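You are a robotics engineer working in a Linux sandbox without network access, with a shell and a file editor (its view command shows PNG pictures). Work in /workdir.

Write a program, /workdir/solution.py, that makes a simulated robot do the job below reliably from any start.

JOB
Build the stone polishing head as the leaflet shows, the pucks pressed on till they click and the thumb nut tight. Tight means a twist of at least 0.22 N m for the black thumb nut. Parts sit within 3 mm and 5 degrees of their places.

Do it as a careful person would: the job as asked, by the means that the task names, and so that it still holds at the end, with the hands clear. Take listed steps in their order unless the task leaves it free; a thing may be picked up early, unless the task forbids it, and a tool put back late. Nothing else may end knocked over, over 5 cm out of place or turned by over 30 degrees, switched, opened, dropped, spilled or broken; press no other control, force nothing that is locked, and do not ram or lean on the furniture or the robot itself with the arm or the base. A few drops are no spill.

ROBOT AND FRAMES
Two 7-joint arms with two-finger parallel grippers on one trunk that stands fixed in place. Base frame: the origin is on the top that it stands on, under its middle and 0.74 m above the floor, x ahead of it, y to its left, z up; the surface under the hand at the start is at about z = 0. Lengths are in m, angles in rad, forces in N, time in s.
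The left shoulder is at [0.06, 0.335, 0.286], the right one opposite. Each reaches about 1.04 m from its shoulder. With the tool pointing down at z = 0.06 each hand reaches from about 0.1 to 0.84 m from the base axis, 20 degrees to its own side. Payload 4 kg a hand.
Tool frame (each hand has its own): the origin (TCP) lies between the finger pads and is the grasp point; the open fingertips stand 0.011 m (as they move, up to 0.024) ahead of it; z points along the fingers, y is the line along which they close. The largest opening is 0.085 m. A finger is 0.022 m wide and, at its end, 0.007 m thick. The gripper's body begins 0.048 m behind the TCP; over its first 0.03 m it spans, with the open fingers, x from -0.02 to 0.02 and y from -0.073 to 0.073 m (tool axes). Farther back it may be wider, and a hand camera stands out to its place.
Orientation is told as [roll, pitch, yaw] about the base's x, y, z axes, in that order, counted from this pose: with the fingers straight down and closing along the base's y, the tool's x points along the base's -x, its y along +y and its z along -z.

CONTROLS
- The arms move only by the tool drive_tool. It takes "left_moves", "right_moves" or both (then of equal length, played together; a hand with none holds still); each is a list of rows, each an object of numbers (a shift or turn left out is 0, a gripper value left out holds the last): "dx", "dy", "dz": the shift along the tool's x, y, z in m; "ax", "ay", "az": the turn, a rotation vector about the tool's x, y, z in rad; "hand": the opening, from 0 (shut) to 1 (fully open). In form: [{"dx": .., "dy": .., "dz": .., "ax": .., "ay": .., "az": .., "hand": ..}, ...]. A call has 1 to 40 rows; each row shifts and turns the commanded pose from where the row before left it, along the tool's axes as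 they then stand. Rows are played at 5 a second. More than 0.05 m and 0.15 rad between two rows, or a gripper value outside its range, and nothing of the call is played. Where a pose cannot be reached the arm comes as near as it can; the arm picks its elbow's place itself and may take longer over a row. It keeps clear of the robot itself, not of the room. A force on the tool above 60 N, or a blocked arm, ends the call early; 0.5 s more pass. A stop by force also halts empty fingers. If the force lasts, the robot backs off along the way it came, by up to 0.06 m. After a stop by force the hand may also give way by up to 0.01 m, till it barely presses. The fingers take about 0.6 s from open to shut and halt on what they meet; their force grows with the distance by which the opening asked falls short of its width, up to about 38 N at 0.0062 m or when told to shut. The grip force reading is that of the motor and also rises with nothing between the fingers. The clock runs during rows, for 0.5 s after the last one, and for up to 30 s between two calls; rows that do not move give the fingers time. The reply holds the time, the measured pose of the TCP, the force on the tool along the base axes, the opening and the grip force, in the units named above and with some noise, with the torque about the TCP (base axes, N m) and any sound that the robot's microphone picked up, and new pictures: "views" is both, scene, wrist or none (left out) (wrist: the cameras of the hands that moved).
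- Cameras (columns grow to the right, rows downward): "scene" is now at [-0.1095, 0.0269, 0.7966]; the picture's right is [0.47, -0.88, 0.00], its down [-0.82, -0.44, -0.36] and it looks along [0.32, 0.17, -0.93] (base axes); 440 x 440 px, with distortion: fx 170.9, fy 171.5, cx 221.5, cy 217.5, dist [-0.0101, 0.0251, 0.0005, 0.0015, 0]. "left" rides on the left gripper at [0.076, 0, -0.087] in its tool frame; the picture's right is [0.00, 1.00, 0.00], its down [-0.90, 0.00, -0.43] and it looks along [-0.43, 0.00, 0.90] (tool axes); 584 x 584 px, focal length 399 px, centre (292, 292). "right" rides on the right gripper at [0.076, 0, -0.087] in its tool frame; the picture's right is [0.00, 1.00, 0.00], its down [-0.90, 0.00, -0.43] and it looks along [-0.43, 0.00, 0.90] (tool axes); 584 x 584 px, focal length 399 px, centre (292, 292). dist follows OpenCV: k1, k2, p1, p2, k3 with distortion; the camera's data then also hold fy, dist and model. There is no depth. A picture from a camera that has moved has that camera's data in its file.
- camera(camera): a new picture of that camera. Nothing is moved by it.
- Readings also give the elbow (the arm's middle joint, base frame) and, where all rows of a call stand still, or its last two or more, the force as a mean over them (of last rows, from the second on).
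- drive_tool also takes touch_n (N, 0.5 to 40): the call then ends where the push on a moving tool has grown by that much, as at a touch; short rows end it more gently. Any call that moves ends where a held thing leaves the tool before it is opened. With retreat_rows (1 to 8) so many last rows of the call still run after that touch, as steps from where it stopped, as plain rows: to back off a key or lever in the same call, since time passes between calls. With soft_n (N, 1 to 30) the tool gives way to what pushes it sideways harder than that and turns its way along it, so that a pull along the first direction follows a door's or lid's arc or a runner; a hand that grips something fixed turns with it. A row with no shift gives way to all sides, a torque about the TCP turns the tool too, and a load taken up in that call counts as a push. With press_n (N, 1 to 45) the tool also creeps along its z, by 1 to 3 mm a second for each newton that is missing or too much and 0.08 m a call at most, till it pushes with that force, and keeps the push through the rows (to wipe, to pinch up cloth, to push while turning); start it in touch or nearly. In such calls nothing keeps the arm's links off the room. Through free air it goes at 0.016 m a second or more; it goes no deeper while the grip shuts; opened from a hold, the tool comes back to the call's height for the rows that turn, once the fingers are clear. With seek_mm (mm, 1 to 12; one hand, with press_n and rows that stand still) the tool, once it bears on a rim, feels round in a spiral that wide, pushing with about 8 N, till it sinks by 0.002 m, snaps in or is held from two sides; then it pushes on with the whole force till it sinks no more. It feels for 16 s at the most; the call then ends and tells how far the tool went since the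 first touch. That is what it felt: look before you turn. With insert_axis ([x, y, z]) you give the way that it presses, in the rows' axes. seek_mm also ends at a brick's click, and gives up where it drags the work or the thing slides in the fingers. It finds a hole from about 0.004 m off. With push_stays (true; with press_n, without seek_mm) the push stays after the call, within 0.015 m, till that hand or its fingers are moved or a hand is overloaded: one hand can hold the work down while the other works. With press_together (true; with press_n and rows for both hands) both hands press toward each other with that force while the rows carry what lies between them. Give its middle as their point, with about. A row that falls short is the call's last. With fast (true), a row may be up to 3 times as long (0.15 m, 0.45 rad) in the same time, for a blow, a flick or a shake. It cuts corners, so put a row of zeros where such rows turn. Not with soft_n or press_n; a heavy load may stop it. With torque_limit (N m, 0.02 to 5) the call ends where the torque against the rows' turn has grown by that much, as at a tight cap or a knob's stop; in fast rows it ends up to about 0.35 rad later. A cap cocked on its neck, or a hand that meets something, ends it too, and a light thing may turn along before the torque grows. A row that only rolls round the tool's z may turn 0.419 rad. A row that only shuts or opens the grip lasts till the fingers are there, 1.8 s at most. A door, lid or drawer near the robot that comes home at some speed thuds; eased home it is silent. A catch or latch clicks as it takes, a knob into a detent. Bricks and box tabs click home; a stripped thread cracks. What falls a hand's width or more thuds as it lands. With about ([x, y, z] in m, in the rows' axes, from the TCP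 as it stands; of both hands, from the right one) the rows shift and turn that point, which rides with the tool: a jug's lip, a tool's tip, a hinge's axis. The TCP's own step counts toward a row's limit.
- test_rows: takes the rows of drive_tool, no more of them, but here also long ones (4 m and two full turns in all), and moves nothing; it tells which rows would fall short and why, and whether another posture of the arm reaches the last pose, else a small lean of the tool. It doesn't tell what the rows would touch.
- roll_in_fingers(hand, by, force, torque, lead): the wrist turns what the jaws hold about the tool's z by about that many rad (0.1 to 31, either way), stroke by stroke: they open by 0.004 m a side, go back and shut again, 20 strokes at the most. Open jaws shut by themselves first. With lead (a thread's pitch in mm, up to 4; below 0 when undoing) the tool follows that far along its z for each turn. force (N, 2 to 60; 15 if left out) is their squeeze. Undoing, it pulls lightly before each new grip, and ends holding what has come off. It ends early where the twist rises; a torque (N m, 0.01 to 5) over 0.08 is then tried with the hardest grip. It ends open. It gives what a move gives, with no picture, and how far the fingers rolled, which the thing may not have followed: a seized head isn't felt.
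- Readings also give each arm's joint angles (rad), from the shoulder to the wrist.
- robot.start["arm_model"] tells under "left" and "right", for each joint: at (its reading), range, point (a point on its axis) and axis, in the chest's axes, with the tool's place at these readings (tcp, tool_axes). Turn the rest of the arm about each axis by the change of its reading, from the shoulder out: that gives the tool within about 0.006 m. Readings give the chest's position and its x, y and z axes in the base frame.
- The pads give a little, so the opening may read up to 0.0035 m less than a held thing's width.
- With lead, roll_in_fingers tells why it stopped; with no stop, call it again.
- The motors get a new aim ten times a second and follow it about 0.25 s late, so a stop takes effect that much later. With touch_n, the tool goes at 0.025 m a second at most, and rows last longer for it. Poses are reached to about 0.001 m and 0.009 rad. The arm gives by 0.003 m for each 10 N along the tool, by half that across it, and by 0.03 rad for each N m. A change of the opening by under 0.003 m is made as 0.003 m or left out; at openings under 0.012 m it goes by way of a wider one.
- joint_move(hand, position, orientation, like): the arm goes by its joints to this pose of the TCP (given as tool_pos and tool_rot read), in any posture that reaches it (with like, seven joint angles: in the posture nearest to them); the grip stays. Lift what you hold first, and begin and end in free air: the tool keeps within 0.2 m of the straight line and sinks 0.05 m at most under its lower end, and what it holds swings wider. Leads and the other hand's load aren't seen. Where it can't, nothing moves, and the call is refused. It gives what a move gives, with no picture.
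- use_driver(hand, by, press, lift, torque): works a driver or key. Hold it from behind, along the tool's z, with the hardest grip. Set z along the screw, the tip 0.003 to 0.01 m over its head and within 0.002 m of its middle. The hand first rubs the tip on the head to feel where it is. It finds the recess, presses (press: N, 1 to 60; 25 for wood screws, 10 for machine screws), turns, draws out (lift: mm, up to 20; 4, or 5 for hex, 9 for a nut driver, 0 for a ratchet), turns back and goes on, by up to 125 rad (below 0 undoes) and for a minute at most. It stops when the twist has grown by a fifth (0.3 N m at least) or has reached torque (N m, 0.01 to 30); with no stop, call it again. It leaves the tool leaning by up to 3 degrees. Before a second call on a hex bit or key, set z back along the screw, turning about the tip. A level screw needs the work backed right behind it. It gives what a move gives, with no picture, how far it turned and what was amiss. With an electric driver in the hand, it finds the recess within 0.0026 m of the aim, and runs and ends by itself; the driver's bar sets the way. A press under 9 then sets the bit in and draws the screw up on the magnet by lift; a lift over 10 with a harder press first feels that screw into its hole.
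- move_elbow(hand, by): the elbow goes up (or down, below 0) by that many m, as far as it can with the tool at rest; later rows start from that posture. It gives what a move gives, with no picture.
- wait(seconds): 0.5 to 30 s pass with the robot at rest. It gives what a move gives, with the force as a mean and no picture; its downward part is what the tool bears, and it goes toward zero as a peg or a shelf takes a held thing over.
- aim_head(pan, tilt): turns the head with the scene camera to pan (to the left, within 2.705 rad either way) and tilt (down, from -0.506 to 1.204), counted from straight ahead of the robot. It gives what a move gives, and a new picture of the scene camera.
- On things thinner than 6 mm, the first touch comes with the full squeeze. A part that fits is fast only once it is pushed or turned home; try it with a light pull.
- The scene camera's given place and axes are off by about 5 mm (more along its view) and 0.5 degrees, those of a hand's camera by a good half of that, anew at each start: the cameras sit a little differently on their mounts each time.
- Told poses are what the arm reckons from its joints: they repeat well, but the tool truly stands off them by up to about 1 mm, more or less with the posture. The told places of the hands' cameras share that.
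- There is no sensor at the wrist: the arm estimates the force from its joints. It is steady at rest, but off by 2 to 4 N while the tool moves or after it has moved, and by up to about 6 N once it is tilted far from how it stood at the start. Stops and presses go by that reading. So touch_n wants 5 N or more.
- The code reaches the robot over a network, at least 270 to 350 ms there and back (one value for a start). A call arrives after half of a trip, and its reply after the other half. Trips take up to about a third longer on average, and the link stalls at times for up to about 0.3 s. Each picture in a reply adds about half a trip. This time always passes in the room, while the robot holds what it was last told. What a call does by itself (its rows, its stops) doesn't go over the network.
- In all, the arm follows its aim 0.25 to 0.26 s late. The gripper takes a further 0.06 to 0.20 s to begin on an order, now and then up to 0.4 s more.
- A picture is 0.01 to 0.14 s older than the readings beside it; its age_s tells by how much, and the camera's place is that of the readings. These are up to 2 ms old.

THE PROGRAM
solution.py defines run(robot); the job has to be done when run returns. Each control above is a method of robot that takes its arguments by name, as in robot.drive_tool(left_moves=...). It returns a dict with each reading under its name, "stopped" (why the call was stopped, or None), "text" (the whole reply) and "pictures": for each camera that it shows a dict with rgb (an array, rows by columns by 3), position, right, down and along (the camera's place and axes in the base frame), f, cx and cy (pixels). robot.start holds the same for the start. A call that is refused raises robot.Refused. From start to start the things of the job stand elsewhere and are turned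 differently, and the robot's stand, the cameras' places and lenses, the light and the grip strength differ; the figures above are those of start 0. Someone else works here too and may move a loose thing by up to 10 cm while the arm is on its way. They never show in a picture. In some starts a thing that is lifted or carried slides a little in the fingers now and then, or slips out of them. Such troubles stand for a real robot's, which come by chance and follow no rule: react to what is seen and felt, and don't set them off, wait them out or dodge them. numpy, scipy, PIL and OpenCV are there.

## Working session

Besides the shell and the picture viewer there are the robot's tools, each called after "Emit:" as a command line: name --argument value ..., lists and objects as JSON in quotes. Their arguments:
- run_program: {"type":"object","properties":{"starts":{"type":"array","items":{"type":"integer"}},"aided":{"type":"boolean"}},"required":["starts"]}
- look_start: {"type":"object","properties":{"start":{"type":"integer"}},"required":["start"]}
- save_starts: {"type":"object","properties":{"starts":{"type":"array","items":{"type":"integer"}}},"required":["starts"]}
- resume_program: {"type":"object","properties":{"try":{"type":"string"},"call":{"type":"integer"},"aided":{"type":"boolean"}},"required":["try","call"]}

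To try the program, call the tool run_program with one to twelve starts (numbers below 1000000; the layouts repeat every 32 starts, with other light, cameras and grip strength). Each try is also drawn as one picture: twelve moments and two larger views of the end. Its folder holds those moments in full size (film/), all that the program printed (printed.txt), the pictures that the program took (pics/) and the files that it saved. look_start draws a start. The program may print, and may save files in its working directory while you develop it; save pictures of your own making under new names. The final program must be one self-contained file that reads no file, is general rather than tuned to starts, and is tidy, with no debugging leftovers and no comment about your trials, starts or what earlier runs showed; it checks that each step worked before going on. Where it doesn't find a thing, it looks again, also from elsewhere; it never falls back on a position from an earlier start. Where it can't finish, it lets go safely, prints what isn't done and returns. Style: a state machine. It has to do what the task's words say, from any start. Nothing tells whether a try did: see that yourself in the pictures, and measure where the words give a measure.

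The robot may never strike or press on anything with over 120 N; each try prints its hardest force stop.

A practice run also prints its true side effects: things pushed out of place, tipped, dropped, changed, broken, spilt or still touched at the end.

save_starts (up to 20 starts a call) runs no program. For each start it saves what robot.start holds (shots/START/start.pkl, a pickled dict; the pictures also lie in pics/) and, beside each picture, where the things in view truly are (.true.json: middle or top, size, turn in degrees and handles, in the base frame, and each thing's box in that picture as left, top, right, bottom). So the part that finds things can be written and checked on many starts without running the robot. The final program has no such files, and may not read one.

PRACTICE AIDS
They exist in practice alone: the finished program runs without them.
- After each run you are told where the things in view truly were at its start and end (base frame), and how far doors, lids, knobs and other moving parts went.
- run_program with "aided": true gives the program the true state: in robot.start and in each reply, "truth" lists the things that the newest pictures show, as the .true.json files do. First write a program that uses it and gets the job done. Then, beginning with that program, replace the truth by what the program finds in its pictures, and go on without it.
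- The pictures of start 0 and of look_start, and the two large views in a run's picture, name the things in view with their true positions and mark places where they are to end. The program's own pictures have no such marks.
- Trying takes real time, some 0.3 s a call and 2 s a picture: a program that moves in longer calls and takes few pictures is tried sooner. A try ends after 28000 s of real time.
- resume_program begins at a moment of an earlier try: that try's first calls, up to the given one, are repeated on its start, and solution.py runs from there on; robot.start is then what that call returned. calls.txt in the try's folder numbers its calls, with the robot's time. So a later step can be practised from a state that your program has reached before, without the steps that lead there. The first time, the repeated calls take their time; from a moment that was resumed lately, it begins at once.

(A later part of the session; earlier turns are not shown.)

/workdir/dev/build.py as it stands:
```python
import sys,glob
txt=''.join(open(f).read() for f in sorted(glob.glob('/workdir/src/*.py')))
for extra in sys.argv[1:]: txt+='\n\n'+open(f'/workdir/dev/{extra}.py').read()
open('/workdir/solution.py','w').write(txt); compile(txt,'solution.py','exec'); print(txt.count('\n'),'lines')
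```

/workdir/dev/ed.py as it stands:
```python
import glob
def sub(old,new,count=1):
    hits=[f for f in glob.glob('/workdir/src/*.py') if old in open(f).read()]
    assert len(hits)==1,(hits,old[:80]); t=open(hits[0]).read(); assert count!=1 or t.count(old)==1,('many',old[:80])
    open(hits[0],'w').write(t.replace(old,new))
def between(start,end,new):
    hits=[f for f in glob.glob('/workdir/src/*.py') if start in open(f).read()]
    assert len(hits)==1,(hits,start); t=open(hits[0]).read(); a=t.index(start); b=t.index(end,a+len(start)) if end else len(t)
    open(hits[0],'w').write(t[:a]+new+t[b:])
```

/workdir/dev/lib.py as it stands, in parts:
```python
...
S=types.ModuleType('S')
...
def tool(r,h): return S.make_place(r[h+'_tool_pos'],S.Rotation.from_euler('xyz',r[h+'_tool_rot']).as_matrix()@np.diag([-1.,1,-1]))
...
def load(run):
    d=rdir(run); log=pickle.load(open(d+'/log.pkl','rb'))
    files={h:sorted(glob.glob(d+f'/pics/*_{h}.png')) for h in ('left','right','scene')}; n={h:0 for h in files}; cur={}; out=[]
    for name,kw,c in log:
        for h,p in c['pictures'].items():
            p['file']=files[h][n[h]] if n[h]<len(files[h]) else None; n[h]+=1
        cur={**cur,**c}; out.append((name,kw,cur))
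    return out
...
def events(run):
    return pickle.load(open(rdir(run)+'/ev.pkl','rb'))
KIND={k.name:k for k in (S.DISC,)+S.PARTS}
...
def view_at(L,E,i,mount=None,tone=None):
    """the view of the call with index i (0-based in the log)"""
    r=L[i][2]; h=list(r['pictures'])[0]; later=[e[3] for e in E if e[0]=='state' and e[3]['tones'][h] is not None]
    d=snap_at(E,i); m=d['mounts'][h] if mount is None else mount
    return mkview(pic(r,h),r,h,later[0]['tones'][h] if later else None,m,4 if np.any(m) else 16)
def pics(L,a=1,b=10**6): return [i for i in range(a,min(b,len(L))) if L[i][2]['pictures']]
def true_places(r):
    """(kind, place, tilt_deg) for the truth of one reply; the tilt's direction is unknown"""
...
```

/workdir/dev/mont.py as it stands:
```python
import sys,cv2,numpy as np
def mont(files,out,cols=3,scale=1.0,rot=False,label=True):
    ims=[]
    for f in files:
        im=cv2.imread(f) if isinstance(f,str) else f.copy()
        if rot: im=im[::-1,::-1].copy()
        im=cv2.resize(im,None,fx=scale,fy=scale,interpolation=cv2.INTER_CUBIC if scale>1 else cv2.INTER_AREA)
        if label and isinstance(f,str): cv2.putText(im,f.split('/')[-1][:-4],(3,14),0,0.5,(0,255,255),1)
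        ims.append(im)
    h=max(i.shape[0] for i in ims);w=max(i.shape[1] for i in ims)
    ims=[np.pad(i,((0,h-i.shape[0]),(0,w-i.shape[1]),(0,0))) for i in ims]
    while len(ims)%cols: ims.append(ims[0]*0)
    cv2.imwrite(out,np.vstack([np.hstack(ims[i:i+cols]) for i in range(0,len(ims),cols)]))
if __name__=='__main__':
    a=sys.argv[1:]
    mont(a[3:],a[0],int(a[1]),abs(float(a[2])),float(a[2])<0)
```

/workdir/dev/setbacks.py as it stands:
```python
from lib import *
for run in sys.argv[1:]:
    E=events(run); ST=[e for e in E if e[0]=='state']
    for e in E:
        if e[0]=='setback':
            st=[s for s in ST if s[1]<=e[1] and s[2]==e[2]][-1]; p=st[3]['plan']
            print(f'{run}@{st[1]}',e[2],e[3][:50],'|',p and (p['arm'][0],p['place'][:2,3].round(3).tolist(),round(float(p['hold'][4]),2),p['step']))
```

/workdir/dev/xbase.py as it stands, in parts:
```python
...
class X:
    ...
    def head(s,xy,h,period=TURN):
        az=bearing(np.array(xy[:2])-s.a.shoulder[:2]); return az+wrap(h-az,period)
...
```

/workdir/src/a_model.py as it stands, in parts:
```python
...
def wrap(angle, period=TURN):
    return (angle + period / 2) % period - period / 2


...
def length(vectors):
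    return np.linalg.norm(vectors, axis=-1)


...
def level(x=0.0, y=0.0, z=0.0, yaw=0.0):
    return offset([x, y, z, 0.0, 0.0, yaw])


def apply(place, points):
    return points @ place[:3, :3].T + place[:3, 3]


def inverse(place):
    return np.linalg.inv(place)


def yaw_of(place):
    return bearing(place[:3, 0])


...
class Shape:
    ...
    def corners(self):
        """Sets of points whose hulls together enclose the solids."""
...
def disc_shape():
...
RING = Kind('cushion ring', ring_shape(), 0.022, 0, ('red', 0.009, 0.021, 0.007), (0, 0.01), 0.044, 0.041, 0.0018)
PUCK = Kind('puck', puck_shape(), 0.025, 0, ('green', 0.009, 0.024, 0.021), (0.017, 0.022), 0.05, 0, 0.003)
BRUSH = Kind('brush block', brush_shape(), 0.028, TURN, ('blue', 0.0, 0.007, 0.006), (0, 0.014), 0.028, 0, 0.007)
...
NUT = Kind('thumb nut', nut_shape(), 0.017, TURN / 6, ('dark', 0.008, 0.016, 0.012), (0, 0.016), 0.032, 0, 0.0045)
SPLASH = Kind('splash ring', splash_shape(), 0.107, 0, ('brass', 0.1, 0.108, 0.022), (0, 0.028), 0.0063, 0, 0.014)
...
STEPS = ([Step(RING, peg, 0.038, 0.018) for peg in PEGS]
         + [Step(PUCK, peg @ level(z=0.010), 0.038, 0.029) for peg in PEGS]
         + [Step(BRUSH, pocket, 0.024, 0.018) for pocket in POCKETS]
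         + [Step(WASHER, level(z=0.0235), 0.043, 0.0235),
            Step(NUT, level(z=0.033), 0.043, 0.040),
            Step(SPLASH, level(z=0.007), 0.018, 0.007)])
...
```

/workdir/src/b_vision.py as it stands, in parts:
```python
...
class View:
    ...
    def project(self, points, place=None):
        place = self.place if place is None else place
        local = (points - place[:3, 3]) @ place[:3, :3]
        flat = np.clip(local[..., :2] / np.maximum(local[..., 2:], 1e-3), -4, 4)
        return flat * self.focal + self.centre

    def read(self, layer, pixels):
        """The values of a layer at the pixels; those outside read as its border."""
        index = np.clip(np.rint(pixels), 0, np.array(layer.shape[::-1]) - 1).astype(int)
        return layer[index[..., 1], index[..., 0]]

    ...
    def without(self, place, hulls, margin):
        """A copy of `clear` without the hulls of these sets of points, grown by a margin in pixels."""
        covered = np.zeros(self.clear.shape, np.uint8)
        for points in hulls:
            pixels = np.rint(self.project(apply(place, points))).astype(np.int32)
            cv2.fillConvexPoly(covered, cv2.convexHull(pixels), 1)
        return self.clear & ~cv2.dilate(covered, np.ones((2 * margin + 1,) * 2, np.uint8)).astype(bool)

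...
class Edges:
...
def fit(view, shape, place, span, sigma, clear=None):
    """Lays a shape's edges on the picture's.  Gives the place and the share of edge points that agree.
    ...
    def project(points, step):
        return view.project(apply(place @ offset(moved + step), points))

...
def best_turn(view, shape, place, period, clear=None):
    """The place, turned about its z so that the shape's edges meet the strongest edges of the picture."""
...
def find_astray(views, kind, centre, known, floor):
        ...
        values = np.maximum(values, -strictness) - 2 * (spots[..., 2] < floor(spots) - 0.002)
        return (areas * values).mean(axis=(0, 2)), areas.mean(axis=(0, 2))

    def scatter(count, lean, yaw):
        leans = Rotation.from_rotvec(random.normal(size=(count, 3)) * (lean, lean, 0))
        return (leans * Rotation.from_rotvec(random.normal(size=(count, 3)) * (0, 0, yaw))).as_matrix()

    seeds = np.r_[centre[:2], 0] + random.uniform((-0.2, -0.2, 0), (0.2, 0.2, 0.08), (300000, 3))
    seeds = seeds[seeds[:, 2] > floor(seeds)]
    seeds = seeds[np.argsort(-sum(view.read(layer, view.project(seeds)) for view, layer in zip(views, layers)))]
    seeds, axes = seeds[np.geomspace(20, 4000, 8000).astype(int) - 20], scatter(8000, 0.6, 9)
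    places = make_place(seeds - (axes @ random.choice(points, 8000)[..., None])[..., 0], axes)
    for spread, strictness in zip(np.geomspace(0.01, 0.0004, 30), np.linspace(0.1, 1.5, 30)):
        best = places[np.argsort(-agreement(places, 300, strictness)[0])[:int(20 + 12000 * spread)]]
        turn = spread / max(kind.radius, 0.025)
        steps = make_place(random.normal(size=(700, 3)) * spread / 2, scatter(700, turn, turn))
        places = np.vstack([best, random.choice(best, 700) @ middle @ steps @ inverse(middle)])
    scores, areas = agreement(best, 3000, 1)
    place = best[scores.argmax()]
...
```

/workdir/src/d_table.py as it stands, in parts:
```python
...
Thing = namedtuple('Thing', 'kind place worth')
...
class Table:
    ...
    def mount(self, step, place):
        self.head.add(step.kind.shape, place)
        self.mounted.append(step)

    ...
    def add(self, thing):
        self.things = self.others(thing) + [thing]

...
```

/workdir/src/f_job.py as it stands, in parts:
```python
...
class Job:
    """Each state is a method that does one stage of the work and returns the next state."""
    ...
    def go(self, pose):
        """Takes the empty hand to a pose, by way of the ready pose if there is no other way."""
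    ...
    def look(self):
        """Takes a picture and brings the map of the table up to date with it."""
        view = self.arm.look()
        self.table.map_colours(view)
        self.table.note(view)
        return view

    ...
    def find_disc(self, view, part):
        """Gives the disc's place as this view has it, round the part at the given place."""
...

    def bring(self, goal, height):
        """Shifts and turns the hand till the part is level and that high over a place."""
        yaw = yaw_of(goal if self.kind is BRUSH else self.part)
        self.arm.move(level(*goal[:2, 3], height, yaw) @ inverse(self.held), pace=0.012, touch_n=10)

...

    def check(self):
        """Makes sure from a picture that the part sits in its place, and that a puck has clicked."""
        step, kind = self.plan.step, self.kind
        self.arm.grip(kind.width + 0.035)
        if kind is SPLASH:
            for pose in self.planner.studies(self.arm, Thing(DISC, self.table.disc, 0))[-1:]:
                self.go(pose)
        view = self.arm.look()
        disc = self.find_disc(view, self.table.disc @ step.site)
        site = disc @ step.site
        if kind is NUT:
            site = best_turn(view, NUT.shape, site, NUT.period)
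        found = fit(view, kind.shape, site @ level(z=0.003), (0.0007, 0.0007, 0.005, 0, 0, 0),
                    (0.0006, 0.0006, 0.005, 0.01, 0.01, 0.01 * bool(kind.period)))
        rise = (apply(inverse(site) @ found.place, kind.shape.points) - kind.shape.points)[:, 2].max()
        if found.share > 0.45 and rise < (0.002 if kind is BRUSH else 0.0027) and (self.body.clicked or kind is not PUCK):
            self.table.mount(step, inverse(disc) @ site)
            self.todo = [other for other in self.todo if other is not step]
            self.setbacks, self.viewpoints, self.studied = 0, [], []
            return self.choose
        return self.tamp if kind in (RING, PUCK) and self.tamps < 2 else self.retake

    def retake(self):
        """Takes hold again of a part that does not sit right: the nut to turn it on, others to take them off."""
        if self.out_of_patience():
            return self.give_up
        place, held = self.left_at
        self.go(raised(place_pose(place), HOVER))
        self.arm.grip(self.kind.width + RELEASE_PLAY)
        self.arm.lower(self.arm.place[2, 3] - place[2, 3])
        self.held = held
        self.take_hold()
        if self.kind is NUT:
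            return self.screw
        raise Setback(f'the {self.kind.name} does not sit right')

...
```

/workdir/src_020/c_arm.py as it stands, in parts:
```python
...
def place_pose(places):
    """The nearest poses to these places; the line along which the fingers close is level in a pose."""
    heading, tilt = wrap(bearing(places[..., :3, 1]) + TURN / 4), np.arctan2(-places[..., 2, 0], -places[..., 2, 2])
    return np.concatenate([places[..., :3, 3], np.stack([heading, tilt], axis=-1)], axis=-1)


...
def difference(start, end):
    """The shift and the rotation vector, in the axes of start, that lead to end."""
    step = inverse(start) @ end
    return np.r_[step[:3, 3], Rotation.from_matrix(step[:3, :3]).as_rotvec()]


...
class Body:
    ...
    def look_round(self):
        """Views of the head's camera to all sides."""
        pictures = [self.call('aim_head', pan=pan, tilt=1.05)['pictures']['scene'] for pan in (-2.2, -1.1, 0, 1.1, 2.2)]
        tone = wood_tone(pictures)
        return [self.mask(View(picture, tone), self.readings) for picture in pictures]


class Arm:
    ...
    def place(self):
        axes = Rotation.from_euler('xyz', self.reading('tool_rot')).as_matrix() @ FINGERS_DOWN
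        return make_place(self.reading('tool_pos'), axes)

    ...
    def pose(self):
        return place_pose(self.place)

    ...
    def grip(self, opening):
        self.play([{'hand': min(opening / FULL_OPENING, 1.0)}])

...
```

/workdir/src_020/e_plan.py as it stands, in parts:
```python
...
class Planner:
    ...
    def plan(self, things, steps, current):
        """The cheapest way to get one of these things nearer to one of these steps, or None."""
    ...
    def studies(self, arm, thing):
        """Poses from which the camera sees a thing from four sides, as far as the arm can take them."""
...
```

Emit:
run_program --starts '[83,32,34,35,40,42,44,46,47,48]' --aided true

```text
start 83: the program ran to its end; ended at 1019 s after 448 calls; force stops 0; side effects: none; picture: runs/021_start83/film.png
truly, at the start (base frame, m): drive disc middle [0.247, 0.522, 0.022], turned -94.0 degrees; red cushion ring middle [0.042, 0.496, 0.005], turned 171.0 degrees; red cushion ring middle [0.338, 0.317, 0.005], turned 150.0 degrees; red cushion ring middle [0.173, 0.328, 0.005], turned -104.0 degrees; blue brush block middle [0.48, 0.259, 0.017], turned -159.0 degrees; blue brush block middle [0.449, 0.12, 0.017], turned 11.0 degrees; blue brush block middle [0.152, 0.26, 0.017], turned 179.0 degrees; brass clamp washer middle [0.188, 0.083, 0.005], turned -128.0 degrees; yellow splash ring middle [0.307, 0.853, 0.014], turned -75.0 degrees; green polishing puck middle [0.429, 0.52, 0.011], turned 39.0 degrees; green polishing puck middle [0.22, 0.173, 0.011], turned 95.0 degrees; green polishing puck middle [0.254, 0.275, 0.011], turned -28.0 degrees; black thumb nut middle [0.344, 0.166, 0.008], turned 35.0 degrees; blue lens middle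 [0.314, -0.125, 0.013], turned -90.0 degrees; white reflector middle [0.242, -0.125, 0.015], turned -90.0 degrees; parts rest middle [0.242, -0.125, 0.005], turned -90.0 degrees
truly, at the end (base frame, m): drive disc middle [0.244, 0.523, 0.022], turned -92.0 degrees; red cushion ring middle [0.207, 0.464, 0.023], turned 128.0 degrees; red cushion ring middle [0.211, 0.585, 0.023], turned 22.0 degrees; blue brush block middle [0.269, 0.475, 0.035], turned -62.0 degrees; blue brush block middle [0.273, 0.569, 0.035], turned 59.0 degrees; blue brush block middle [0.189, 0.525, 0.035], turned 178.0 degrees; brass clamp washer middle [0.245, 0.523, 0.028], turned -10.0 degrees; yellow splash ring middle [0.244, 0.522, 0.021], turned -67.0 degrees; green polishing puck middle [0.314, 0.52, 0.039], turned 47.0 degrees; green polishing puck middle [0.211, 0.585, 0.039], turned -168.0 degrees; green polishing puck middle [0.207, 0.464, 0.039], turned 40.0 degrees; black thumb nut middle [0.244, 0.523, 0.041], turned 136.0 degrees
The polishing head is built.
calls 449 pics 90 cpu 80

start 32: the program ran to its end; ended at 999 s after 437 calls; force stops 0; side effects: none; picture: runs/021_start32/film.png
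truly, at the start (base frame, m): drive disc middle [0.3, 0.25, 0.022], turned -89.0 degrees; red cushion ring middle [0.405, 0.015, 0.005], turned 39.0 degrees; red cushion ring middle [0.094, 0.154, 0.005], turned 42.0 degrees; red cushion ring middle [0.218, -0.132, 0.005], turned 33.0 degrees; blue brush block middle [0.462, -0.109, 0.017], turned 128.0 degrees; blue brush block middle [0.096, 0.004, 0.017], turned 57.0 degrees; blue brush block middle [0.581, -0.152, 0.017], turned -154.0 degrees; brass clamp washer middle [0.37, -0.198, 0.005], turned -111.0 degrees; yellow splash ring middle [0.283, 0.508, 0.014], turned -82.0 degrees; green polishing puck middle [0.182, -0.014, 0.011], turned 93.0 degrees; green polishing puck middle [0.499, -0.005, 0.011], turned -142.0 degrees; green polishing puck middle [0.282, 0.015, 0.011], turned -166.0 degrees; black thumb nut middle [0.066, -0.127, 0.008], turned 76.0 degrees; polishing head leaflet middle [0.614, 0.303, 0.133], turned -71.0 degrees; blue lens middle [0.364, -0.425, 0.013], turned -90.0 degrees
truly, at the end (base frame, m): drive disc middle [0.3, 0.25, 0.022], turned -89.0 degrees; red cushion ring middle [0.37, 0.251, 0.023], turned 12.0 degrees; red cushion ring middle [0.263, 0.31, 0.023], turned 125.0 degrees; blue brush block middle [0.246, 0.249, 0.035], turned -179.0 degrees; blue brush block middle [0.326, 0.298, 0.035], turned 61.0 degrees; blue brush block middle [0.328, 0.203, 0.035], turned -59.0 degrees; brass clamp washer middle [0.299, 0.25, 0.028], turned -71.0 degrees; yellow splash ring middle [0.3, 0.249, 0.021], turned -121.0 degrees; green polishing puck middle [0.37, 0.251, 0.039], turned 83.0 degrees; green polishing puck middle [0.266, 0.189, 0.039], turned -113.0 degrees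; green polishing puck middle [0.264, 0.31, 0.039], turned -155.0 degrees; black thumb nut middle [0.3, 0.25, 0.041], turned 85.0 degrees
carry: stopped in row 3 (right hand): the held thing left the tool; the commanded pose is now the measured one
The polishing head is built.
calls 438 pics 88 cpu 101

start 34: the program ran to its end; ended at 1032 s after 440 calls; force stops 0; side effects: none; picture: runs/021_start34/film.png
truly, at the start (base frame, m): drive disc middle [0.486, 0.104, 0.022], turned 94.0 degrees; red cushion ring middle [0.257, -0.137, 0.005], turned -43.0 degrees; red cushion ring middle [0.309, 0.278, 0.005], turned -75.0 degrees; red cushion ring middle [0.184, 0.255, 0.005], turned -74.0 degrees; blue brush block middle [0.299, 0.005, 0.017], turned -6.0 degrees; blue brush block middle [0.373, -0.098, 0.017], turned -109.0 degrees; blue brush block middle [0.166, 0.025, 0.017], turned -159.0 degrees; brass clamp washer middle [0.046, 0.124, 0.005], turned -26.0 degrees; yellow splash ring middle [0.735, 0.133, 0.014], turned -174.0 degrees; green polishing puck middle [0.605, -0.086, 0.011], turned -94.0 degrees; green polishing puck middle [0.474, -0.116, 0.011], turned 135.0 degrees; green polishing puck middle [0.282, 0.079, 0.011], turned -61.0 degrees; black thumb nut middle [0.137, 0.107, 0.008], turned -29.0 degrees; polishing head leaflet middle [0.537, -0.31, 0.133], turned -173.0 degrees
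truly, at the end (base frame, m): drive disc middle [0.486, 0.104, 0.022], turned 93.0 degrees; red cushion ring middle [0.517, 0.166, 0.023], turned -111.0 degrees; blue brush block middle [0.54, 0.107, 0.035], turned 3.0 degrees; blue brush block middle [0.462, 0.055, 0.035], turned -117.0 degrees; blue brush block middle [0.457, 0.151, 0.035], turned 123.0 degrees; brass clamp washer middle [0.485, 0.104, 0.028], turned -33.0 degrees; yellow splash ring middle [0.487, 0.105, 0.021], turned 78.0 degrees; green polishing puck middle [0.518, 0.167, 0.039], turned -71.0 degrees; green polishing puck middle [0.524, 0.046, 0.039], turned 139.0 degrees; green polishing puck middle [0.416, 0.101, 0.039], turned -68.0 degrees; black thumb nut middle [0.486, 0.104, 0.041], turned -55.0 degrees
grasp: the brush block is not between the fingers
approach: the brush block is not where it was
The polishing head is built.
calls 441 pics 87 cpu 101

start 35: the program ran to its end; ended at 1179 s after 501 calls; force stops 0; side effects: none; picture: runs/021_start35/film.png
truly, at the start (base frame, m): drive disc middle [0.323, 0.149, 0.022], turned -85.0 degrees; red cushion ring middle [0.138, -0.234, 0.005], turned 39.0 degrees; red cushion ring middle [0.48, -0.285, 0.005], turned -49.0 degrees; red cushion ring middle [0.124, 0.102, 0.005], turned 8.0 degrees; blue brush block middle [0.254, -0.166, 0.017], turned -68.0 degrees; blue brush block middle [0.329, -0.268, 0.017], turned -179.0 degrees; blue brush block middle [0.342, -0.347, 0.017], turned 71.0 degrees; brass clamp washer middle [0.522, -0.093, 0.005], turned 163.0 degrees; yellow splash ring middle [0.322, 0.429, 0.014], turned 164.0 degrees; green polishing puck middle [0.422, -0.067, 0.011],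 turned -107.0 degrees; green polishing puck middle [0.365, -0.207, 0.011], turned -98.0 degrees; green polishing puck middle [0.164, -0.081, 0.011], turned 124.0 degrees; black thumb nut middle [0.463, -0.401, 0.008], turned 74.0 degrees; polishing head leaflet middle [0.635, 0.212, 0.133], turned -100.0 degrees; blue lens middle [0.364, -0.525, 0.013], turned -90.0 degrees; white reflector middle [0.292, -0.525, 0.015], turned -90.0 degrees
truly, at the end (base frame, m): drive disc middle [0.322, 0.148, 0.022], turned -84.0 degrees; red cushion ring middle [0.393, 0.155, 0.023], turned -36.0 degrees; red cushion ring middle [0.281, 0.205, 0.023], turned -8.0 degrees; blue brush block middle [0.354, 0.104, 0.035], turned -54.0 degrees; blue brush block middle [0.268, 0.143, 0.035], turned -174.0 degrees; blue brush block middle [0.345, 0.199, 0.035], turned 65.0 degrees; brass clamp washer middle [0.322, 0.148, 0.028], turned -161.0 degrees; yellow splash ring middle [0.322, 0.149, 0.021], turned 80.0 degrees; green polishing puck middle [0.392, 0.156, 0.039], turned -81.0 degrees; green polishing puck middle [0.294, 0.085, 0.039], turned -83.0 degrees; green polishing puck middle [0.281, 0.205, 0.039], turned 180.0 degrees; black thumb nut middle [0.322, 0.148, 0.041], turned 152.0 degrees
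carry: stopped in row 5 (right hand): the held thing left the tool; the commanded pose is now the measured one
carry: stopped in row 3 (left hand): the held thing left the tool; the commanded pose is now the measured one
carry: stopped in row 6 (left hand): the held thing left the tool; the commanded pose is now the measured one
approach: the brush block is not where it was
carry: stopped in row 7 (right hand): the held thing left the tool; the commanded pose is now the measured one
The polishing head is built.
calls 502 pics 98 cpu 95

start 40: the program ran to its end; ended at 947 s after 400 calls; force stops 0; side effects: none; picture: runs/021_start40/film.png
truly, at the start (base frame, m): drive disc middle [0.352, 0.214, 0.022], turned -84.0 degrees; red cushion ring middle [0.218, -0.006, 0.005], turned 171.0 degrees; red cushion ring middle [0.269, -0.178, 0.005], turned 174.0 degrees; red cushion ring middle [0.483, 0.035, 0.005], turned -55.0 degrees; blue brush block middle [0.331, 0.036, 0.017], turned 62.0 degrees; blue brush block middle [0.354, -0.192, 0.017], turned -81.0 degrees; blue brush block middle [0.472, -0.206, 0.017], turned -76.0 degrees; brass clamp washer middle [0.304, -0.09, 0.005], turned -70.0 degrees; yellow splash ring middle [0.295, 0.483, 0.014], turned -162.0 degrees; green polishing puck middle [0.104, 0.136, 0.011], turned -41.0 degrees; green polishing puck middle [0.408, 0.02, 0.011], turned -5.0 degrees; green polishing puck middle [0.114, -0.104, 0.011], turned 84.0 degrees; black thumb nut middle [0.198, -0.092, 0.008], turned -18.0 degrees; polishing head leaflet middle [0.646, 0.302, 0.133], turned -90.0 degrees; blue lens middle [0.364, -0.425, 0.013], turned -90.0 degrees; white reflector middle [0.292, -0.425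, 0.015], turned -90.0 degrees
truly, at the end (base frame, m): drive disc middle [0.352, 0.213, 0.022], turned -85.0 degrees; red cushion ring middle [0.311, 0.27, 0.023], turned 145.0 degrees; red cushion ring middle [0.421, 0.22, 0.023], turned 139.0 degrees; blue brush block middle [0.374, 0.263, 0.035], turned 65.0 degrees; blue brush block middle [0.297, 0.208, 0.035], turned -175.0 degrees; blue brush block middle [0.383, 0.168, 0.035], turned -55.0 degrees; brass clamp washer middle [0.352, 0.213, 0.028], turned -75.0 degrees; yellow splash ring middle [0.352, 0.212, 0.021], turned 164.0 degrees; green polishing puck middle [0.311, 0.271, 0.039], turned -45.0 degrees; green polishing puck middle [0.421, 0.22, 0.039], turned 2.0 degrees; green polishing puck middle [0.322, 0.15, 0.039], turned 70.0 degrees; black thumb nut middle [0.352, 0.213, 0.041], turned -28.0 degrees
The polishing head is built.
calls 401 pics 84 cpu 105

start 42: the program ran to its end; ended at 1022 s after 458 calls; force stops 0; side effects: none; picture: runs/021_start42/film.png
truly, at the start (base frame, m): drive disc middle [0.291, 0.55, 0.022], turned -18.0 degrees; red cushion ring middle [0.082, 0.525, 0.005], turned -6.0 degrees; red cushion ring middle [0.29, 0.155, 0.005], turned -86.0 degrees; red cushion ring middle [0.429, 0.23, 0.005], turned -177.0 degrees; blue brush block middle [0.316, 0.334, 0.017], turned 104.0 degrees; blue brush block middle [0.389, 0.326, 0.017], turned -80.0 degrees; blue brush block middle [0.133, 0.237, 0.017], turned -34.0 degrees; brass clamp washer middle [0.332, 0.079, 0.005], turned 4.0 degrees; yellow splash ring middle [0.348, 0.85, 0.014], turned 108.0 degrees; green polishing puck middle [0.224, 0.328, 0.011], turned -180.0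 degrees; green polishing puck middle [0.305, 0.225, 0.011], turned -3.0 degrees; green polishing puck middle [0.169, 0.091, 0.011], turned 99.0 degrees; black thumb nut middle [0.15, 0.158, 0.008], turned 169.0 degrees; polishing head leaflet middle [0.557, 0.479, 0.133], turned -90.0 degrees; blue lens middle [0.314, -0.125, 0.013], turned -90.0 degrees; white reflector middle [0.242, -0.125, 0.015], turned -90.0 degrees
truly, at the end (base frame, m): drive disc middle [0.291, 0.551, 0.022], turned -18.0 degrees; red cushion ring middle [0.223, 0.536, 0.023], turned -14.0 degrees; red cushion ring middle [0.313, 0.618, 0.023], turned 35.0 degrees; red cushion ring middle [0.337, 0.498, 0.023], turned -44.0 degrees; blue brush block middle [0.275, 0.499, 0.035], turned -108.0 degrees; blue brush block middle [0.345, 0.562, 0.035], turned 11.0 degrees; blue brush block middle [0.254, 0.591, 0.035], turned 132.0 degrees; brass clamp washer middle [0.29, 0.55, 0.028], turned 87.0 degrees; yellow splash ring middle [0.292, 0.551, 0.021], turned 130.0 degrees; green polishing puck middle [0.313, 0.617, 0.039], turned -128.0 degrees; green polishing puck middle [0.223, 0.536, 0.039], turned 69.0 degrees; green polishing puck middle [0.338, 0.499, 0.039], turned -158.0 degrees; black thumb nut middle [0.291, 0.551, 0.041], turned -99.0 degrees
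approach: the brush block is not where it was
The polishing head is built.
calls 459 pics 89 cpu 82

start 44: the program ran to its end; ended at 1189 s after 573 calls; force stops 0; side effects: none; picture: runs/021_start44/film.png
truly, at the start (base frame, m): drive disc middle [0.244, 0.426, 0.022], turned -94.0 degrees; red cushion ring middle [0.391, 0.239, 0.005], turned 108.0 degrees; red cushion ring middle [0.34, 0.013, 0.005], turned -55.0 degrees; red cushion ring middle [0.126, 0.009, 0.005], turned -97.0 degrees; blue brush block middle [0.363, 0.155, 0.017], turned -157.0 degrees; blue brush block middle [0.109, -0.093, 0.017], turned 14.0 degrees; blue brush block middle [0.544, 0.0, 0.017], turned -95.0 degrees; brass clamp washer middle [0.252, 0.096, 0.005], turned -90.0 degrees; yellow splash ring middle [0.249, 0.734, 0.014], turned -160.0 degrees; green polishing puck middle [0.2, 0.015, 0.011], turned 79.0 degrees; green polishing puck middle [0.127, 0.105, 0.011], turned -120.0 degrees; green polishing puck middle [0.211, 0.248, 0.011], turned 88.0 degrees; black thumb nut middle [0.475, 0.079, 0.008], turned 19.0 degrees; polishing head leaflet middle [0.581, 0.519, 0.133], turned -71.0 degrees; blue lens middle [0.364, -0.225, 0.013], turned -90.0 degrees; white reflector middle [0.292, -0.225, 0.015], turned -90.0 degrees
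truly, at the end (base frame, m): drive disc middle [0.244, 0.426, 0.022], turned -94.0 degrees; red cushion ring middle [0.213, 0.489, 0.023], turned 157.0 degrees; red cushion ring middle [0.315, 0.422, 0.023], turned -9.0 degrees; red cushion ring middle [0.206, 0.367, 0.023], turned 49.0 degrees; blue brush block middle [0.19, 0.429, 0.035], turned 176.0 degrees; blue brush block middle [0.268, 0.377, 0.035], turned -63.0 degrees; blue brush block middle [0.275, 0.472, 0.035], turned 56.0 degrees; brass clamp washer middle [0.244, 0.426, 0.028], turned -15.0 degrees; yellow splash ring middle [0.245, 0.427, 0.021], turned 106.0 degrees; green polishing puck middle [0.314, 0.422, 0.039], turned 166.0 degrees; green polishing puck middle [0.213, 0.489, 0.039], turned -4.0 degrees; green polishing puck middle [0.205, 0.368, 0.039], turned 154.0 degrees; black thumb nut middle [0.244, 0.426, 0.041], turned 56.0 degrees
The polishing head is built.
calls 574 pics 84 cpu 97

start 46: the program ran to its end; ended at 1054 s after 440 calls; force stops 0; side effects: none; picture: runs/021_start46/film.png
truly, at the start (base frame, m): drive disc middle [0.26, 0.27, 0.022], turned -90.0 degrees; red cushion ring middle [0.416, 0.128, 0.005], turned -62.0 degrees; red cushion ring middle [0.318, -0.006, 0.005], turned -23.0 degrees; red cushion ring middle [0.457, 0.023, 0.005], turned 167.0 degrees; blue brush block middle [0.211, -0.036, 0.017], turned 179.0 degrees; blue brush block middle [0.112, 0.007, 0.017], turned -3.0 degrees; blue brush block middle [0.406, -0.239, 0.017], turned -148.0 degrees; brass clamp washer middle [0.477, -0.129, 0.005], turned -115.0 degrees; yellow splash ring middle [0.126, 0.57, 0.014], turned -6.0 degrees; green polishing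 puck middle [0.034, 0.211, 0.011], turned 110.0 degrees; green polishing puck middle [0.263, 0.106, 0.011], turned 150.0 degrees; green polishing puck middle [0.093, -0.164, 0.011], turned 77.0 degrees; black thumb nut middle [0.247, -0.139, 0.008], turned 137.0 degrees; polishing head leaflet middle [0.609, 0.318, 0.133], turned -93.0 degrees; blue lens middle [0.314, -0.375, 0.013], turned -90.0 degrees
truly, at the end (base frame, m): drive disc middle [0.26, 0.269, 0.022], turned -91.0 degrees; red cushion ring middle [0.33, 0.268, 0.023], turned -23.0 degrees; red cushion ring middle [0.227, 0.331, 0.023], turned -114.0 degrees; blue brush block middle [0.206, 0.271, 0.035], turned 179.0 degrees; blue brush block middle [0.288, 0.316, 0.035], turned 57.0 degrees; blue brush block middle [0.286, 0.221, 0.035], turned -61.0 degrees; brass clamp washer middle [0.26, 0.27, 0.028], turned -116.0 degrees; yellow splash ring middle [0.26, 0.27, 0.021], turned -168.0 degrees; green polishing puck middle [0.226, 0.331, 0.039], turned 128.0 degrees; green polishing puck middle [0.224, 0.209, 0.039], turned 149.0 degrees; green polishing puck middle [0.33, 0.268, 0.039], turned 116.0 degrees; black thumb nut middle [0.26, 0.269, 0.041], turned 158.0 degrees
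The polishing head is built.
calls 441 pics 88 cpu 94

start 47: the program ran to its end; ended at 982 s after 431 calls; force stops 0; side effects: none; picture: runs/021_start47/film.png
truly, at the start (base frame, m): drive disc middle [0.31, 0.12, 0.022], turned -90.0 degrees; red cushion ring middle [0.382, -0.051, 0.005], turned 63.0 degrees; red cushion ring middle [0.29, -0.053, 0.005], turned -122.0 degrees; red cushion ring middle [0.124, -0.006, 0.005], turned 33.0 degrees; blue brush block middle [0.479, 0.072, 0.017], turned -96.0 degrees; blue brush block middle [0.195, -0.073, 0.017], turned -178.0 degrees; blue brush block middle [0.323, -0.146, 0.017], turned -46.0 degrees; brass clamp washer middle [0.059, -0.101, 0.005], turned -33.0 degrees; yellow splash ring middle [0.329, 0.396, 0.014], turned -137.0 degrees; green polishing puck middle [0.47, 0.191, 0.011], turned 172.0 degrees; green polishing puck middle [0.228, -0.25, 0.011], turned -94.0 degrees; green polishing puck middle [0.511, -0.213, 0.011], turned -74.0 degrees; black thumb nut middle [0.075, -0.202, 0.008], turned -55.0 degrees; polishing head leaflet middle [0.642, 0.075, 0.133], turned -95.0 degrees; blue lens middle [0.364, -0.525, 0.013], turned -90.0 degrees; white reflector middle [0.292, -0.525, 0.015], turned -90.0 degrees
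truly, at the end (base frame, m): drive disc middle [0.311, 0.119, 0.022], turned -90.0 degrees; red cushion ring middle [0.276, 0.18, 0.023], turned 53.0 degrees; red cushion ring middle [0.38, 0.119, 0.023], turned -8.0 degrees; blue brush block middle [0.338, 0.166, 0.035], turned 60.0 degrees; blue brush block middle [0.256, 0.118, 0.035], turned 180.0 degrees; blue brush block middle [0.338, 0.071, 0.035], turned -60.0 degrees; brass clamp washer middle [0.311, 0.118, 0.028], turned -55.0 degrees; yellow splash ring middle [0.311, 0.118, 0.021], turned 142.0 degrees; green polishing puck middle [0.276, 0.058, 0.039], turned -177.0 degrees; green polishing puck middle [0.381, 0.119, 0.039], turned -54.0 degrees; green polishing puck middle [0.276, 0.179, 0.039], turned -12.0 degrees; black thumb nut middle [0.311, 0.119, 0.041], turned -130.0 degrees
The polishing head is built.
calls 432 pics 86 cpu 89

start 48: the program ran to its end; ended at 1109 s after 480 calls; force stops 0; side effects: none; picture: runs/021_start48/film.png
truly, at the start (base frame, m): drive disc middle [0.374, 0.309, 0.022], turned -176.0 degrees; red cushion ring middle [0.277, 0.139, 0.005], turned -118.0 degrees; red cushion ring middle [0.037, -0.125, 0.005], turned 111.0 degrees; red cushion ring middle [0.414, -0.115, 0.005], turned 75.0 degrees; blue brush block middle [0.101, 0.176, 0.017], turned -13.0 degrees; blue brush block middle [0.449, 0.127, 0.017], turned -66.0 degrees; blue brush block middle [0.215, -0.072, 0.017], turned -17.0 degrees; brass clamp washer middle [0.359, 0.001, 0.005], turned 143.0 degrees; yellow splash ring middle [0.254, 0.592, 0.014], turned 29.0 degrees; green polishing puck middle [0.484, 0.011, 0.011], turned 92.0 degrees; green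 polishing puck middle [0.543, -0.095, 0.011], turned 151.0 degrees; green polishing puck middle [0.157, 0.297, 0.011], turned 143.0 degrees; black thumb nut middle [0.081, 0.062, 0.008], turned 146.0 degrees; polishing head leaflet middle [0.653, 0.319, 0.133], turned -101.0 degrees; blue lens middle [0.364, -0.325, 0.013], turned -90.0 degrees; white reflector middle [0.292, -0.325, 0.015], turned -90.0 degrees
truly, at the end (base frame, m): drive disc middle [0.375, 0.308, 0.022], turned -176.0 degrees; red cushion ring middle [0.433, 0.348, 0.023], turned -43.0 degrees; red cushion ring middle [0.312, 0.339, 0.023], turned 179.0 degrees; red cushion ring middle [0.38, 0.239, 0.023], turned 134.0 degrees; blue brush block middle [0.33, 0.279, 0.035], turned -146.0 degrees; blue brush block middle [0.424, 0.283, 0.035], turned -26.0 degrees; blue brush block middle [0.372, 0.362, 0.035], turned 94.0 degrees; brass clamp washer middle [0.375, 0.309, 0.028], turned 157.0 degrees; yellow splash ring middle [0.375, 0.309, 0.021], turned -37.0 degrees; green polishing puck middle [0.433, 0.347, 0.039], turned 136.0 degrees; green polishing puck middle [0.379, 0.239, 0.039], turned 175.0 degrees; green polishing puck middle [0.312, 0.339, 0.039], turned 177.0 degrees; black thumb nut middle [0.375, 0.308, 0.041], turned 84.0 degrees
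carry: stopped in row 12 (left hand): the held thing left the tool; the commanded pose is now the measured one
retake: the brush block does not sit right
carry: stopped in row 11 (right hand): the held thing left the tool; the commanded pose is now the measured one
The polishing head is built.
calls 481 pics 94 cpu 95
```

```bash
cd /workdir/dev; cat > verify.py <<'EOF'
"""verify.py RUNID...: end places against the sites, clicks, nut twist, from the aided logs"""
from lib import *
import re
for a in sys.argv[1:]:
  for d in sorted(glob.glob(f'/workdir/runs/{int(a):03d}_start*')):
    run=f"{a}:{d.split('start')[1]}"; L=load(run);E=events(run); ST=[e for e in E if e[0]=='state']
    last=[r for _,_,r in L if r['pictures']][-1]; T=true_places(last); out=''
    if T:
        disc=[p for k,p,t in T if k is S.DISC][0]; worst=0;ang=0;n=0
        for k,p,t in T:
            if k is S.DISC: continue
            e,s=min((S.length((disc@s.site)[:3,3]-p[:3,3]),i) for i,s in enumerate(S.STEPS) if s.kind is k); worst=max(worst,e); n+=1
            ang=max(ang,t,abs(np.degrees(S.wrap(S.yaw_of(disc@S.STEPS[s].site)-S.yaw_of(p))))*(k is S.BRUSH))
        out=f'{n} seen, worst {worst*1e3:.1f} mm {ang:.0f} deg'
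    heard=[l for _,_,r in L for l in r.get('text','').splitlines() if 'heard' in l]
    clicks=sum('snap' in l or 'click' in l for l in heard); other=[l[:60] for l in heard if not('snap' in l or 'click' in l)]
    i0=[e[1] for e in ST if e[2]=='screw']; i1=[e[1] for e in ST if e[1]>i0[-1]][0] if i0 else 0
    tw=[]
    for i in range(i0[-1] if i0 else 0,i1):
        if 'torque_limit' in L[i][1] and L[i][2]['stopped']:
            h='left' if 'left_moves' in L[i][1] else 'right'; tw.append(round(L[i+1][2][h+'_torque'][2]-L[i+2][2][h+'_torque'][2],2))
    F=max(S.length(np.array(r[h+'_ft_force'])) for _,_,r in L for h in('left','right'))
    print(run,out,'clicks',clicks,'twists',tw,'screw calls',i1-(i0[-1] if i0 else 0),'maxF %.0f'%F,other)
EOF
python3 verify.py 21 20; python3 setbacks.py 21:34 21:48 21:35 21:42 | cut -c1-260
```

```text
21:32 12 seen, worst 1.1 mm 0 deg clicks 3 twists [0.38, 0.53] screw calls 76 maxF 23 []
21:34 12 seen, worst 1.5 mm 0 deg clicks 3 twists [0.29, 0.68, 0.75] screw calls 76 maxF 27 []
21:35 12 seen, worst 1.5 mm 1 deg clicks 3 twists [0.01, 0.46, 0.66] screw calls 70 maxF 25 []
21:40 12 seen, worst 1.2 mm 0 deg clicks 3 twists [0.49, 0.52] screw calls 64 maxF 27 []
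21:42 11 seen, worst 1.5 mm 1 deg clicks 3 twists [0.44, 0.56] screw calls 70 maxF 21 []
21:44 12 seen, worst 1.5 mm 1 deg clicks 3 twists [0.47, 0.57] screw calls 226 maxF 23 []
21:46 12 seen, worst 1.2 mm 2 deg clicks 3 twists [0.53, 0.59] screw calls 70 maxF 26 []
21:47 12 seen, worst 1.1 mm 0 deg clicks 3 twists [0.4, 0.43] screw calls 64 maxF 24 []
21:48 12 seen, worst 1.5 mm 0 deg clicks 3 twists [0.53, 0.45] screw calls 64 maxF 24 []
21:83 12 seen, worst 1.1 mm 1 deg clicks 3 twists [0.43, 0.41] screw calls 64 maxF 24 []
20:39 12 seen, worst 1.1 mm 0 deg clicks 3 twists [0.49, 0.59] screw calls 76 maxF 26 []
20:41 12 seen, worst 1.2 mm 1 deg clicks 3 twists [0.44, 0.64] screw calls 70 maxF 24 []
20:45 11 seen, worst 1.0 mm 0 deg clicks 3 twists [0.4, 0.52] screw calls 64 maxF 24 []
20:51 12 seen, worst 443.6 mm 117 deg clicks 0 twists [] screw calls 0 maxF 11 []
20:55 12 seen, worst 1.3 mm 0 deg clicks 3 twists [0.27, 0.3, 0.34, 0.37] screw calls 82 maxF 22 []
20:65 12 seen, worst 1.3 mm 0 deg clicks 3 twists [0.41, 0.5] screw calls 64 maxF 23 []
20:69 11 seen, worst 1.3 mm 1 deg clicks 3 twists [0.27, 0.37, 0.56] screw calls 70 maxF 22 []
20:75 12 seen, worst 0.7 mm 1 deg clicks 3 twists [0.53, 0.67] screw calls 88 maxF 22 []
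20:90 12 seen, worst 1.6 mm 0 deg clicks 3 twists [0.38, 0.42] screw calls 82 maxF 23 []
20:92 11 seen, worst 1.5 mm 0 deg clicks 3 twists [0.27, 0.54, 0.77] screw calls 70 maxF 24 []
21:34@232 grasp the brush block is not between the fingers | ('r', [0.153, 0.02], 0.0, 8)
21:34@239 approach the brush block is not where it was | ('r', [0.153, 0.02], 0.0, 8)
21:48@94 carry stopped in row 12 (left hand): the held thing left | ('l', [0.038, -0.125], 0.2, None)
21:48@306 retake the brush block does not sit right | ('r', [0.115, 0.174], 0.0, 8)
21:48@310 carry stopped in row 11 (right hand): the held thing lef | ('r', [0.115, 0.174], 0.0, None)
21:35@72 carry stopped in row 5 (right hand): the held thing left | ('r', [0.481, -0.285], 0.0, 1)
21:35@130 carry stopped in row 3 (left hand): the held thing left  | ('l', [0.139, -0.234], 0.2, 0)
21:35@251 carry stopped in row 6 (left hand): the held thing left  | ('l', [0.259, -0.179], 0.0, 8)
21:35@310 approach the brush block is not where it was | ('r', [0.347, -0.335], 0.0, 6)
21:35@325 carry stopped in row 7 (right hand): the held thing left | ('r', [0.42, -0.374], 0.0, 6)
21:42@189 approach the brush block is not where it was | ('l', [0.387, 0.312], 0.0, 8)
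```

View /workdir/runs/021_start35/film.png

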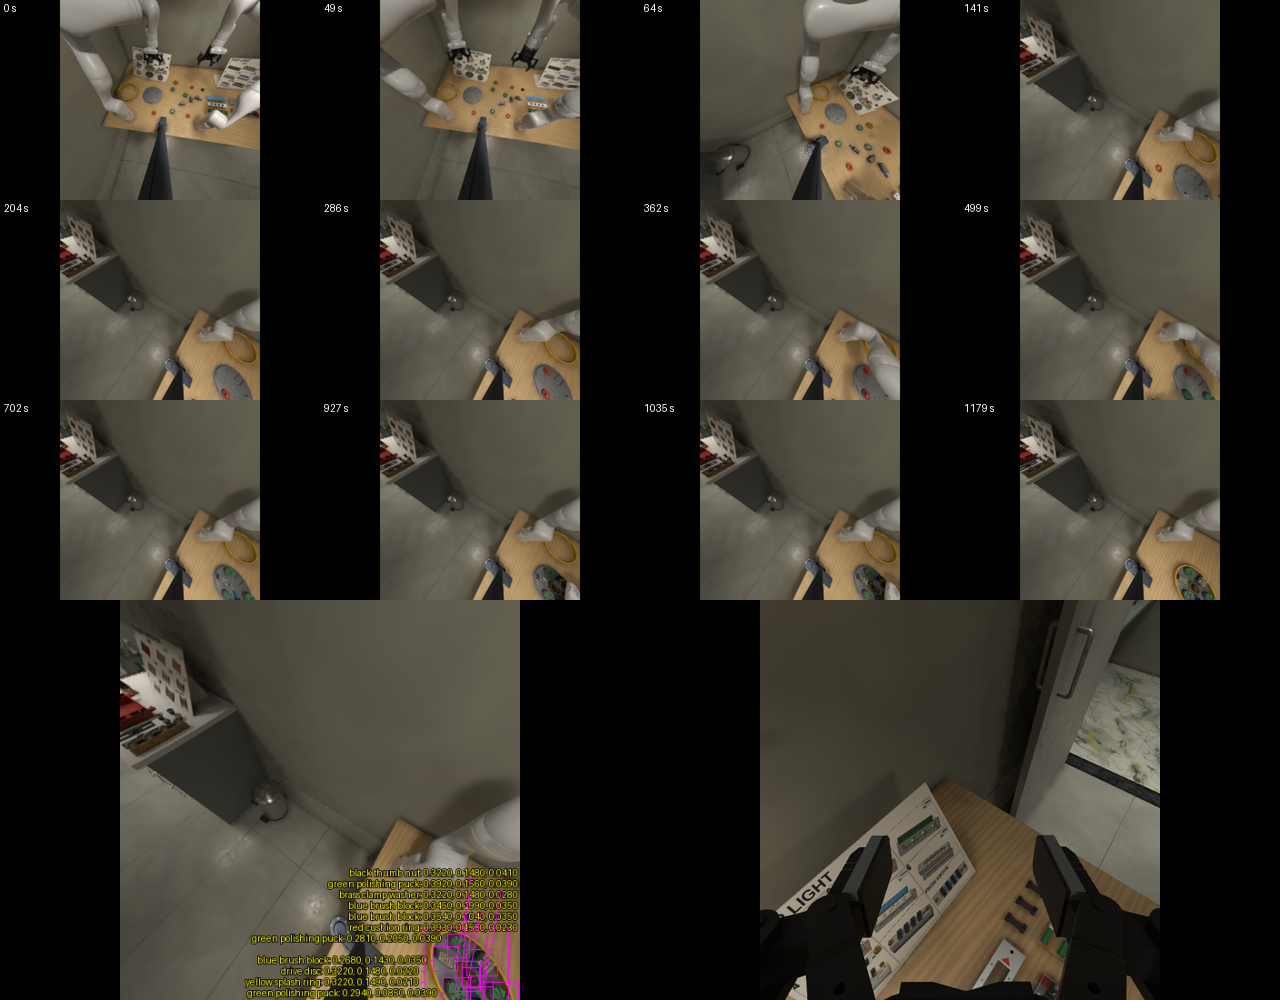

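```bash
cd /workdir/dev; cat > t_brush.py <<'EOF'
from lib import *
from multiprocessing import Pool
def one(run):
    L=load(run);E=events(run);ST=[e for e in E if e[0]=='state'];out=[]
    for i in pics(L):
        k=max(j for j,e in enumerate(ST) if e[1]<=i); st=ST[k]; d=st[3]
        if st[2]!='check': continue
        kind=KIND[d['plan']['kind']]; step=S.STEPS[d['plan']['step']]
        v=view_at(L,E,i); head=S.disc_shape()
        for j,s in enumerate(S.STEPS):
            if j not in d['todo']: head.add(s.kind.shape,s.site)
        clear=v.without(d['disc']@step.site,kind.shape.corners(),4)
        D=S.fit(v,head,d['disc'],(0.003,0.003,0.0015,0,0,0),(0.003,0.003,0.001,0.002,0.002,0.02),clear); site=D.place@step.site
        if kind is S.NUT: site=S.best_turn(v,kind.shape,site,kind.period)
        f=S.fit(v,kind.shape,site@S.level(z=0.003),(0.0007,0.0007,0.005,0,0,0),(0.0006,0.0006,0.005,0.01,0.01,0.01*bool(kind.period)))
        rise=(S.apply(S.inverse(site)@f.place,kind.shape.points)-kind.shape.points)[:,2].max()
        T=[(p,t) for kk,p,t in true_places(L[i][2]) if kk is kind]
        if not T: continue
        p,t=min(T,key=lambda q:S.length(q[0][:3,3]-site[:3,3]))
        out.append((kind.name,run,i,ST[k+1][2],f.share,rise*1e3,(p[2,3]-step.site[2,3])*1e3,t,D.share,S.place_pose(tool(L[i][2],d['plan']['arm']))[4],*(S.difference(site,f.place)[:3]*1e3)))
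    return out
if __name__=='__main__':
    runs=[r[1:3]+':'+r.split('start')[1] for r in sorted(map(lambda p:p.split('/')[-1],glob.glob('/workdir/runs/0*_start*'))) if int(r[:3]) in map(int,sys.argv[1:])]
    with Pool(2) as p: R=sum(p.map(one,runs,1),[])
    for k in KIND:
        Q=[r for r in R if r[0]==k]
        if not Q: continue
        G=np.array([r[4:] for r in Q]); ok=(G[:,2]<1.2)&(G[:,3]<3)
        print(k,ok.sum(),'share',np.percentile(G[ok,0],[0,5,50]).round(2),'rise',np.percentile(G[ok,1],[0,5,50,95,100]).round(1),'disc share',G[ok,4].min().round(2))
        for r,o in zip(Q,ok):
            if not o or r[3]!='choose': print('    ',r[1:4],np.round(r[4:],2))
EOF
python3 t_brush.py 18 20 21; python3 -c "
import pickle; r=pickle.load(open('../shots/0/start.pkl','rb')); print([k for k in r if 'head' in k], r['head pan, tilt'])"
```

```text
splash ring 22 share [0.62 0.63 0.68] rise [-1.4 -1.2 -0.9 -0.3 -0.2] disc share 0.56
cushion ring 83 share [0.7  0.75 0.8 ] rise [-1.2 -0.5 -0.   0.7  1.3] disc share 0.63
     ('20:51', 184, 'tamp') [ 0.38  8.33 14.   32.    0.8  -0.24  0.61  0.15  8.32]
     ('20:51', 192, 'tamp') [ 0.35  5.74 13.5  25.    0.79 -0.23 -0.57 -0.26  5.72]
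     ('20:51', 200, 'retake') [ 0.71 10.25 10.   14.    0.78 -0.24  0.15 -0.36 10.23]
puck 81 share [0.59 0.66 0.71] rise [-1.5 -1.3 -0.9 -0.4 -0.2] disc share 0.67
brush block 85 share [0.5  0.58 0.71] rise [-1.1 -0.8  0.   1.8  2.9] disc share 0.55
     ('18:36', 233, 'retake') [ 0.56  1.92 -0.    0.    0.77 -0.    0.21  0.27  1.91]
     ('20:55', 311, 'retake') [ 0.61  2.11 -0.    0.    0.73 -0.    0.06 -0.05  2.1 ]
     ('20:92', 335, 'retake') [ 0.64  2.94 -0.    0.    0.68 -0.02  0.08  0.03  2.93]
     ('21:48', 305, 'retake') [ 0.68  2.08 -0.    0.    0.69 -0.01  0.1   0.34  2.06]
washer 27 share [0.76 0.76 0.82] rise [-1.1 -0.6 -0.1  0.5  0.8] disc share 0.65
thumb nut 27 share [0.68 0.69 0.78] rise [-0.3 -0.2  0.3  0.7  0.8] disc share 0.64
['head pan, tilt'] [0.489, 1.201]
```

```bash
cd /workdir/dev; python3 - <<'EOF'
from ed import *
sub("for pan in (-2.2, -1.1, 0, 1.1, 2.2)]","for pan in (-2.2, -1.1, 2.2, 1.1, 0)]")
sub("""    seeds = seeds[seeds[:, 2] > floor(seeds)]
    seeds = seeds[np.argsort(-sum(view.read(layer, view.project(seeds)) for view, layer in zip(views, layers)))]
""","""    shown = sum(view.read(layer, view.project(seeds)) for view, layer in zip(views, layers))
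    seeds = seeds[np.argsort(np.where(seeds[:, 2] > floor(seeds), -shown, np.inf))]
""")
between("    def check(self):","    def retake(self):",'''    def check(self):
        """Makes sure that the part sits in its place, and that a puck has clicked."""
        step, kind = self.plan.step, self.kind
        self.arm.grip(kind.width + 0.035)
        place = None if kind is SPLASH else self.inspect()
        if place is None and kind in (SPLASH, BRUSH):  # Their height shows best from the side.
            site = self.table.disc @ step.site
            poses = self.planner.studies(self.arm, Thing(kind, site, 0))
            if poses:
                self.go(max(poses, key=lambda pose: abs(np.sin(pose[3] - yaw_of(site)))))
            place = self.inspect()
        if place is None or kind is PUCK and not self.body.clicked:
            return self.tamp if kind in (RING, PUCK) and self.tamps < 2 else self.retake
        self.table.mount(step, place)
        self.todo = [other for other in self.todo if other is not step]
        self.setbacks, self.viewpoints, self.studied = 0, [], []
        return self.choose

''')
sub("""    def bring(self, goal, height):
""",'''    def inspect(self):
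        """The part's place on the disc if a new picture shows it sitting right, else None."""
        view, kind = self.arm.look(), self.kind
        disc = self.find_disc(view, self.table.disc @ self.plan.step.site)
        site = disc @ self.plan.step.site
        if kind is NUT:
            site = best_turn(view, NUT.shape, site, NUT.period)
        found = fit(view, kind.shape, site @ level(z=0.003), (0.0007, 0.0007, 0.005, 0, 0, 0),
                    (0.0006, 0.0006, 0.005, 0.01, 0.01, 0.01 * bool(kind.period)))
        rise = (apply(inverse(site) @ found.place, kind.shape.points) - kind.shape.points)[:, 2].max()
        return inverse(disc) @ site if found.share > 0.45 and rise < (0.002 if kind is BRUSH else 0.0027) else None

    def bring(self, goal, height):
''')
EOF
cat > sideview.py <<'EOF'
_inspect=Job.inspect
def inspect(self):
    r=_inspect(self)
    if self.kind is BRUSH and getattr(self,'_side',None) is not self.plan:
        self._side=self.plan; return None
    return r
Job.inspect=inspect
EOF
python3 build.py harness sideview
```

```text
1989 lines
```

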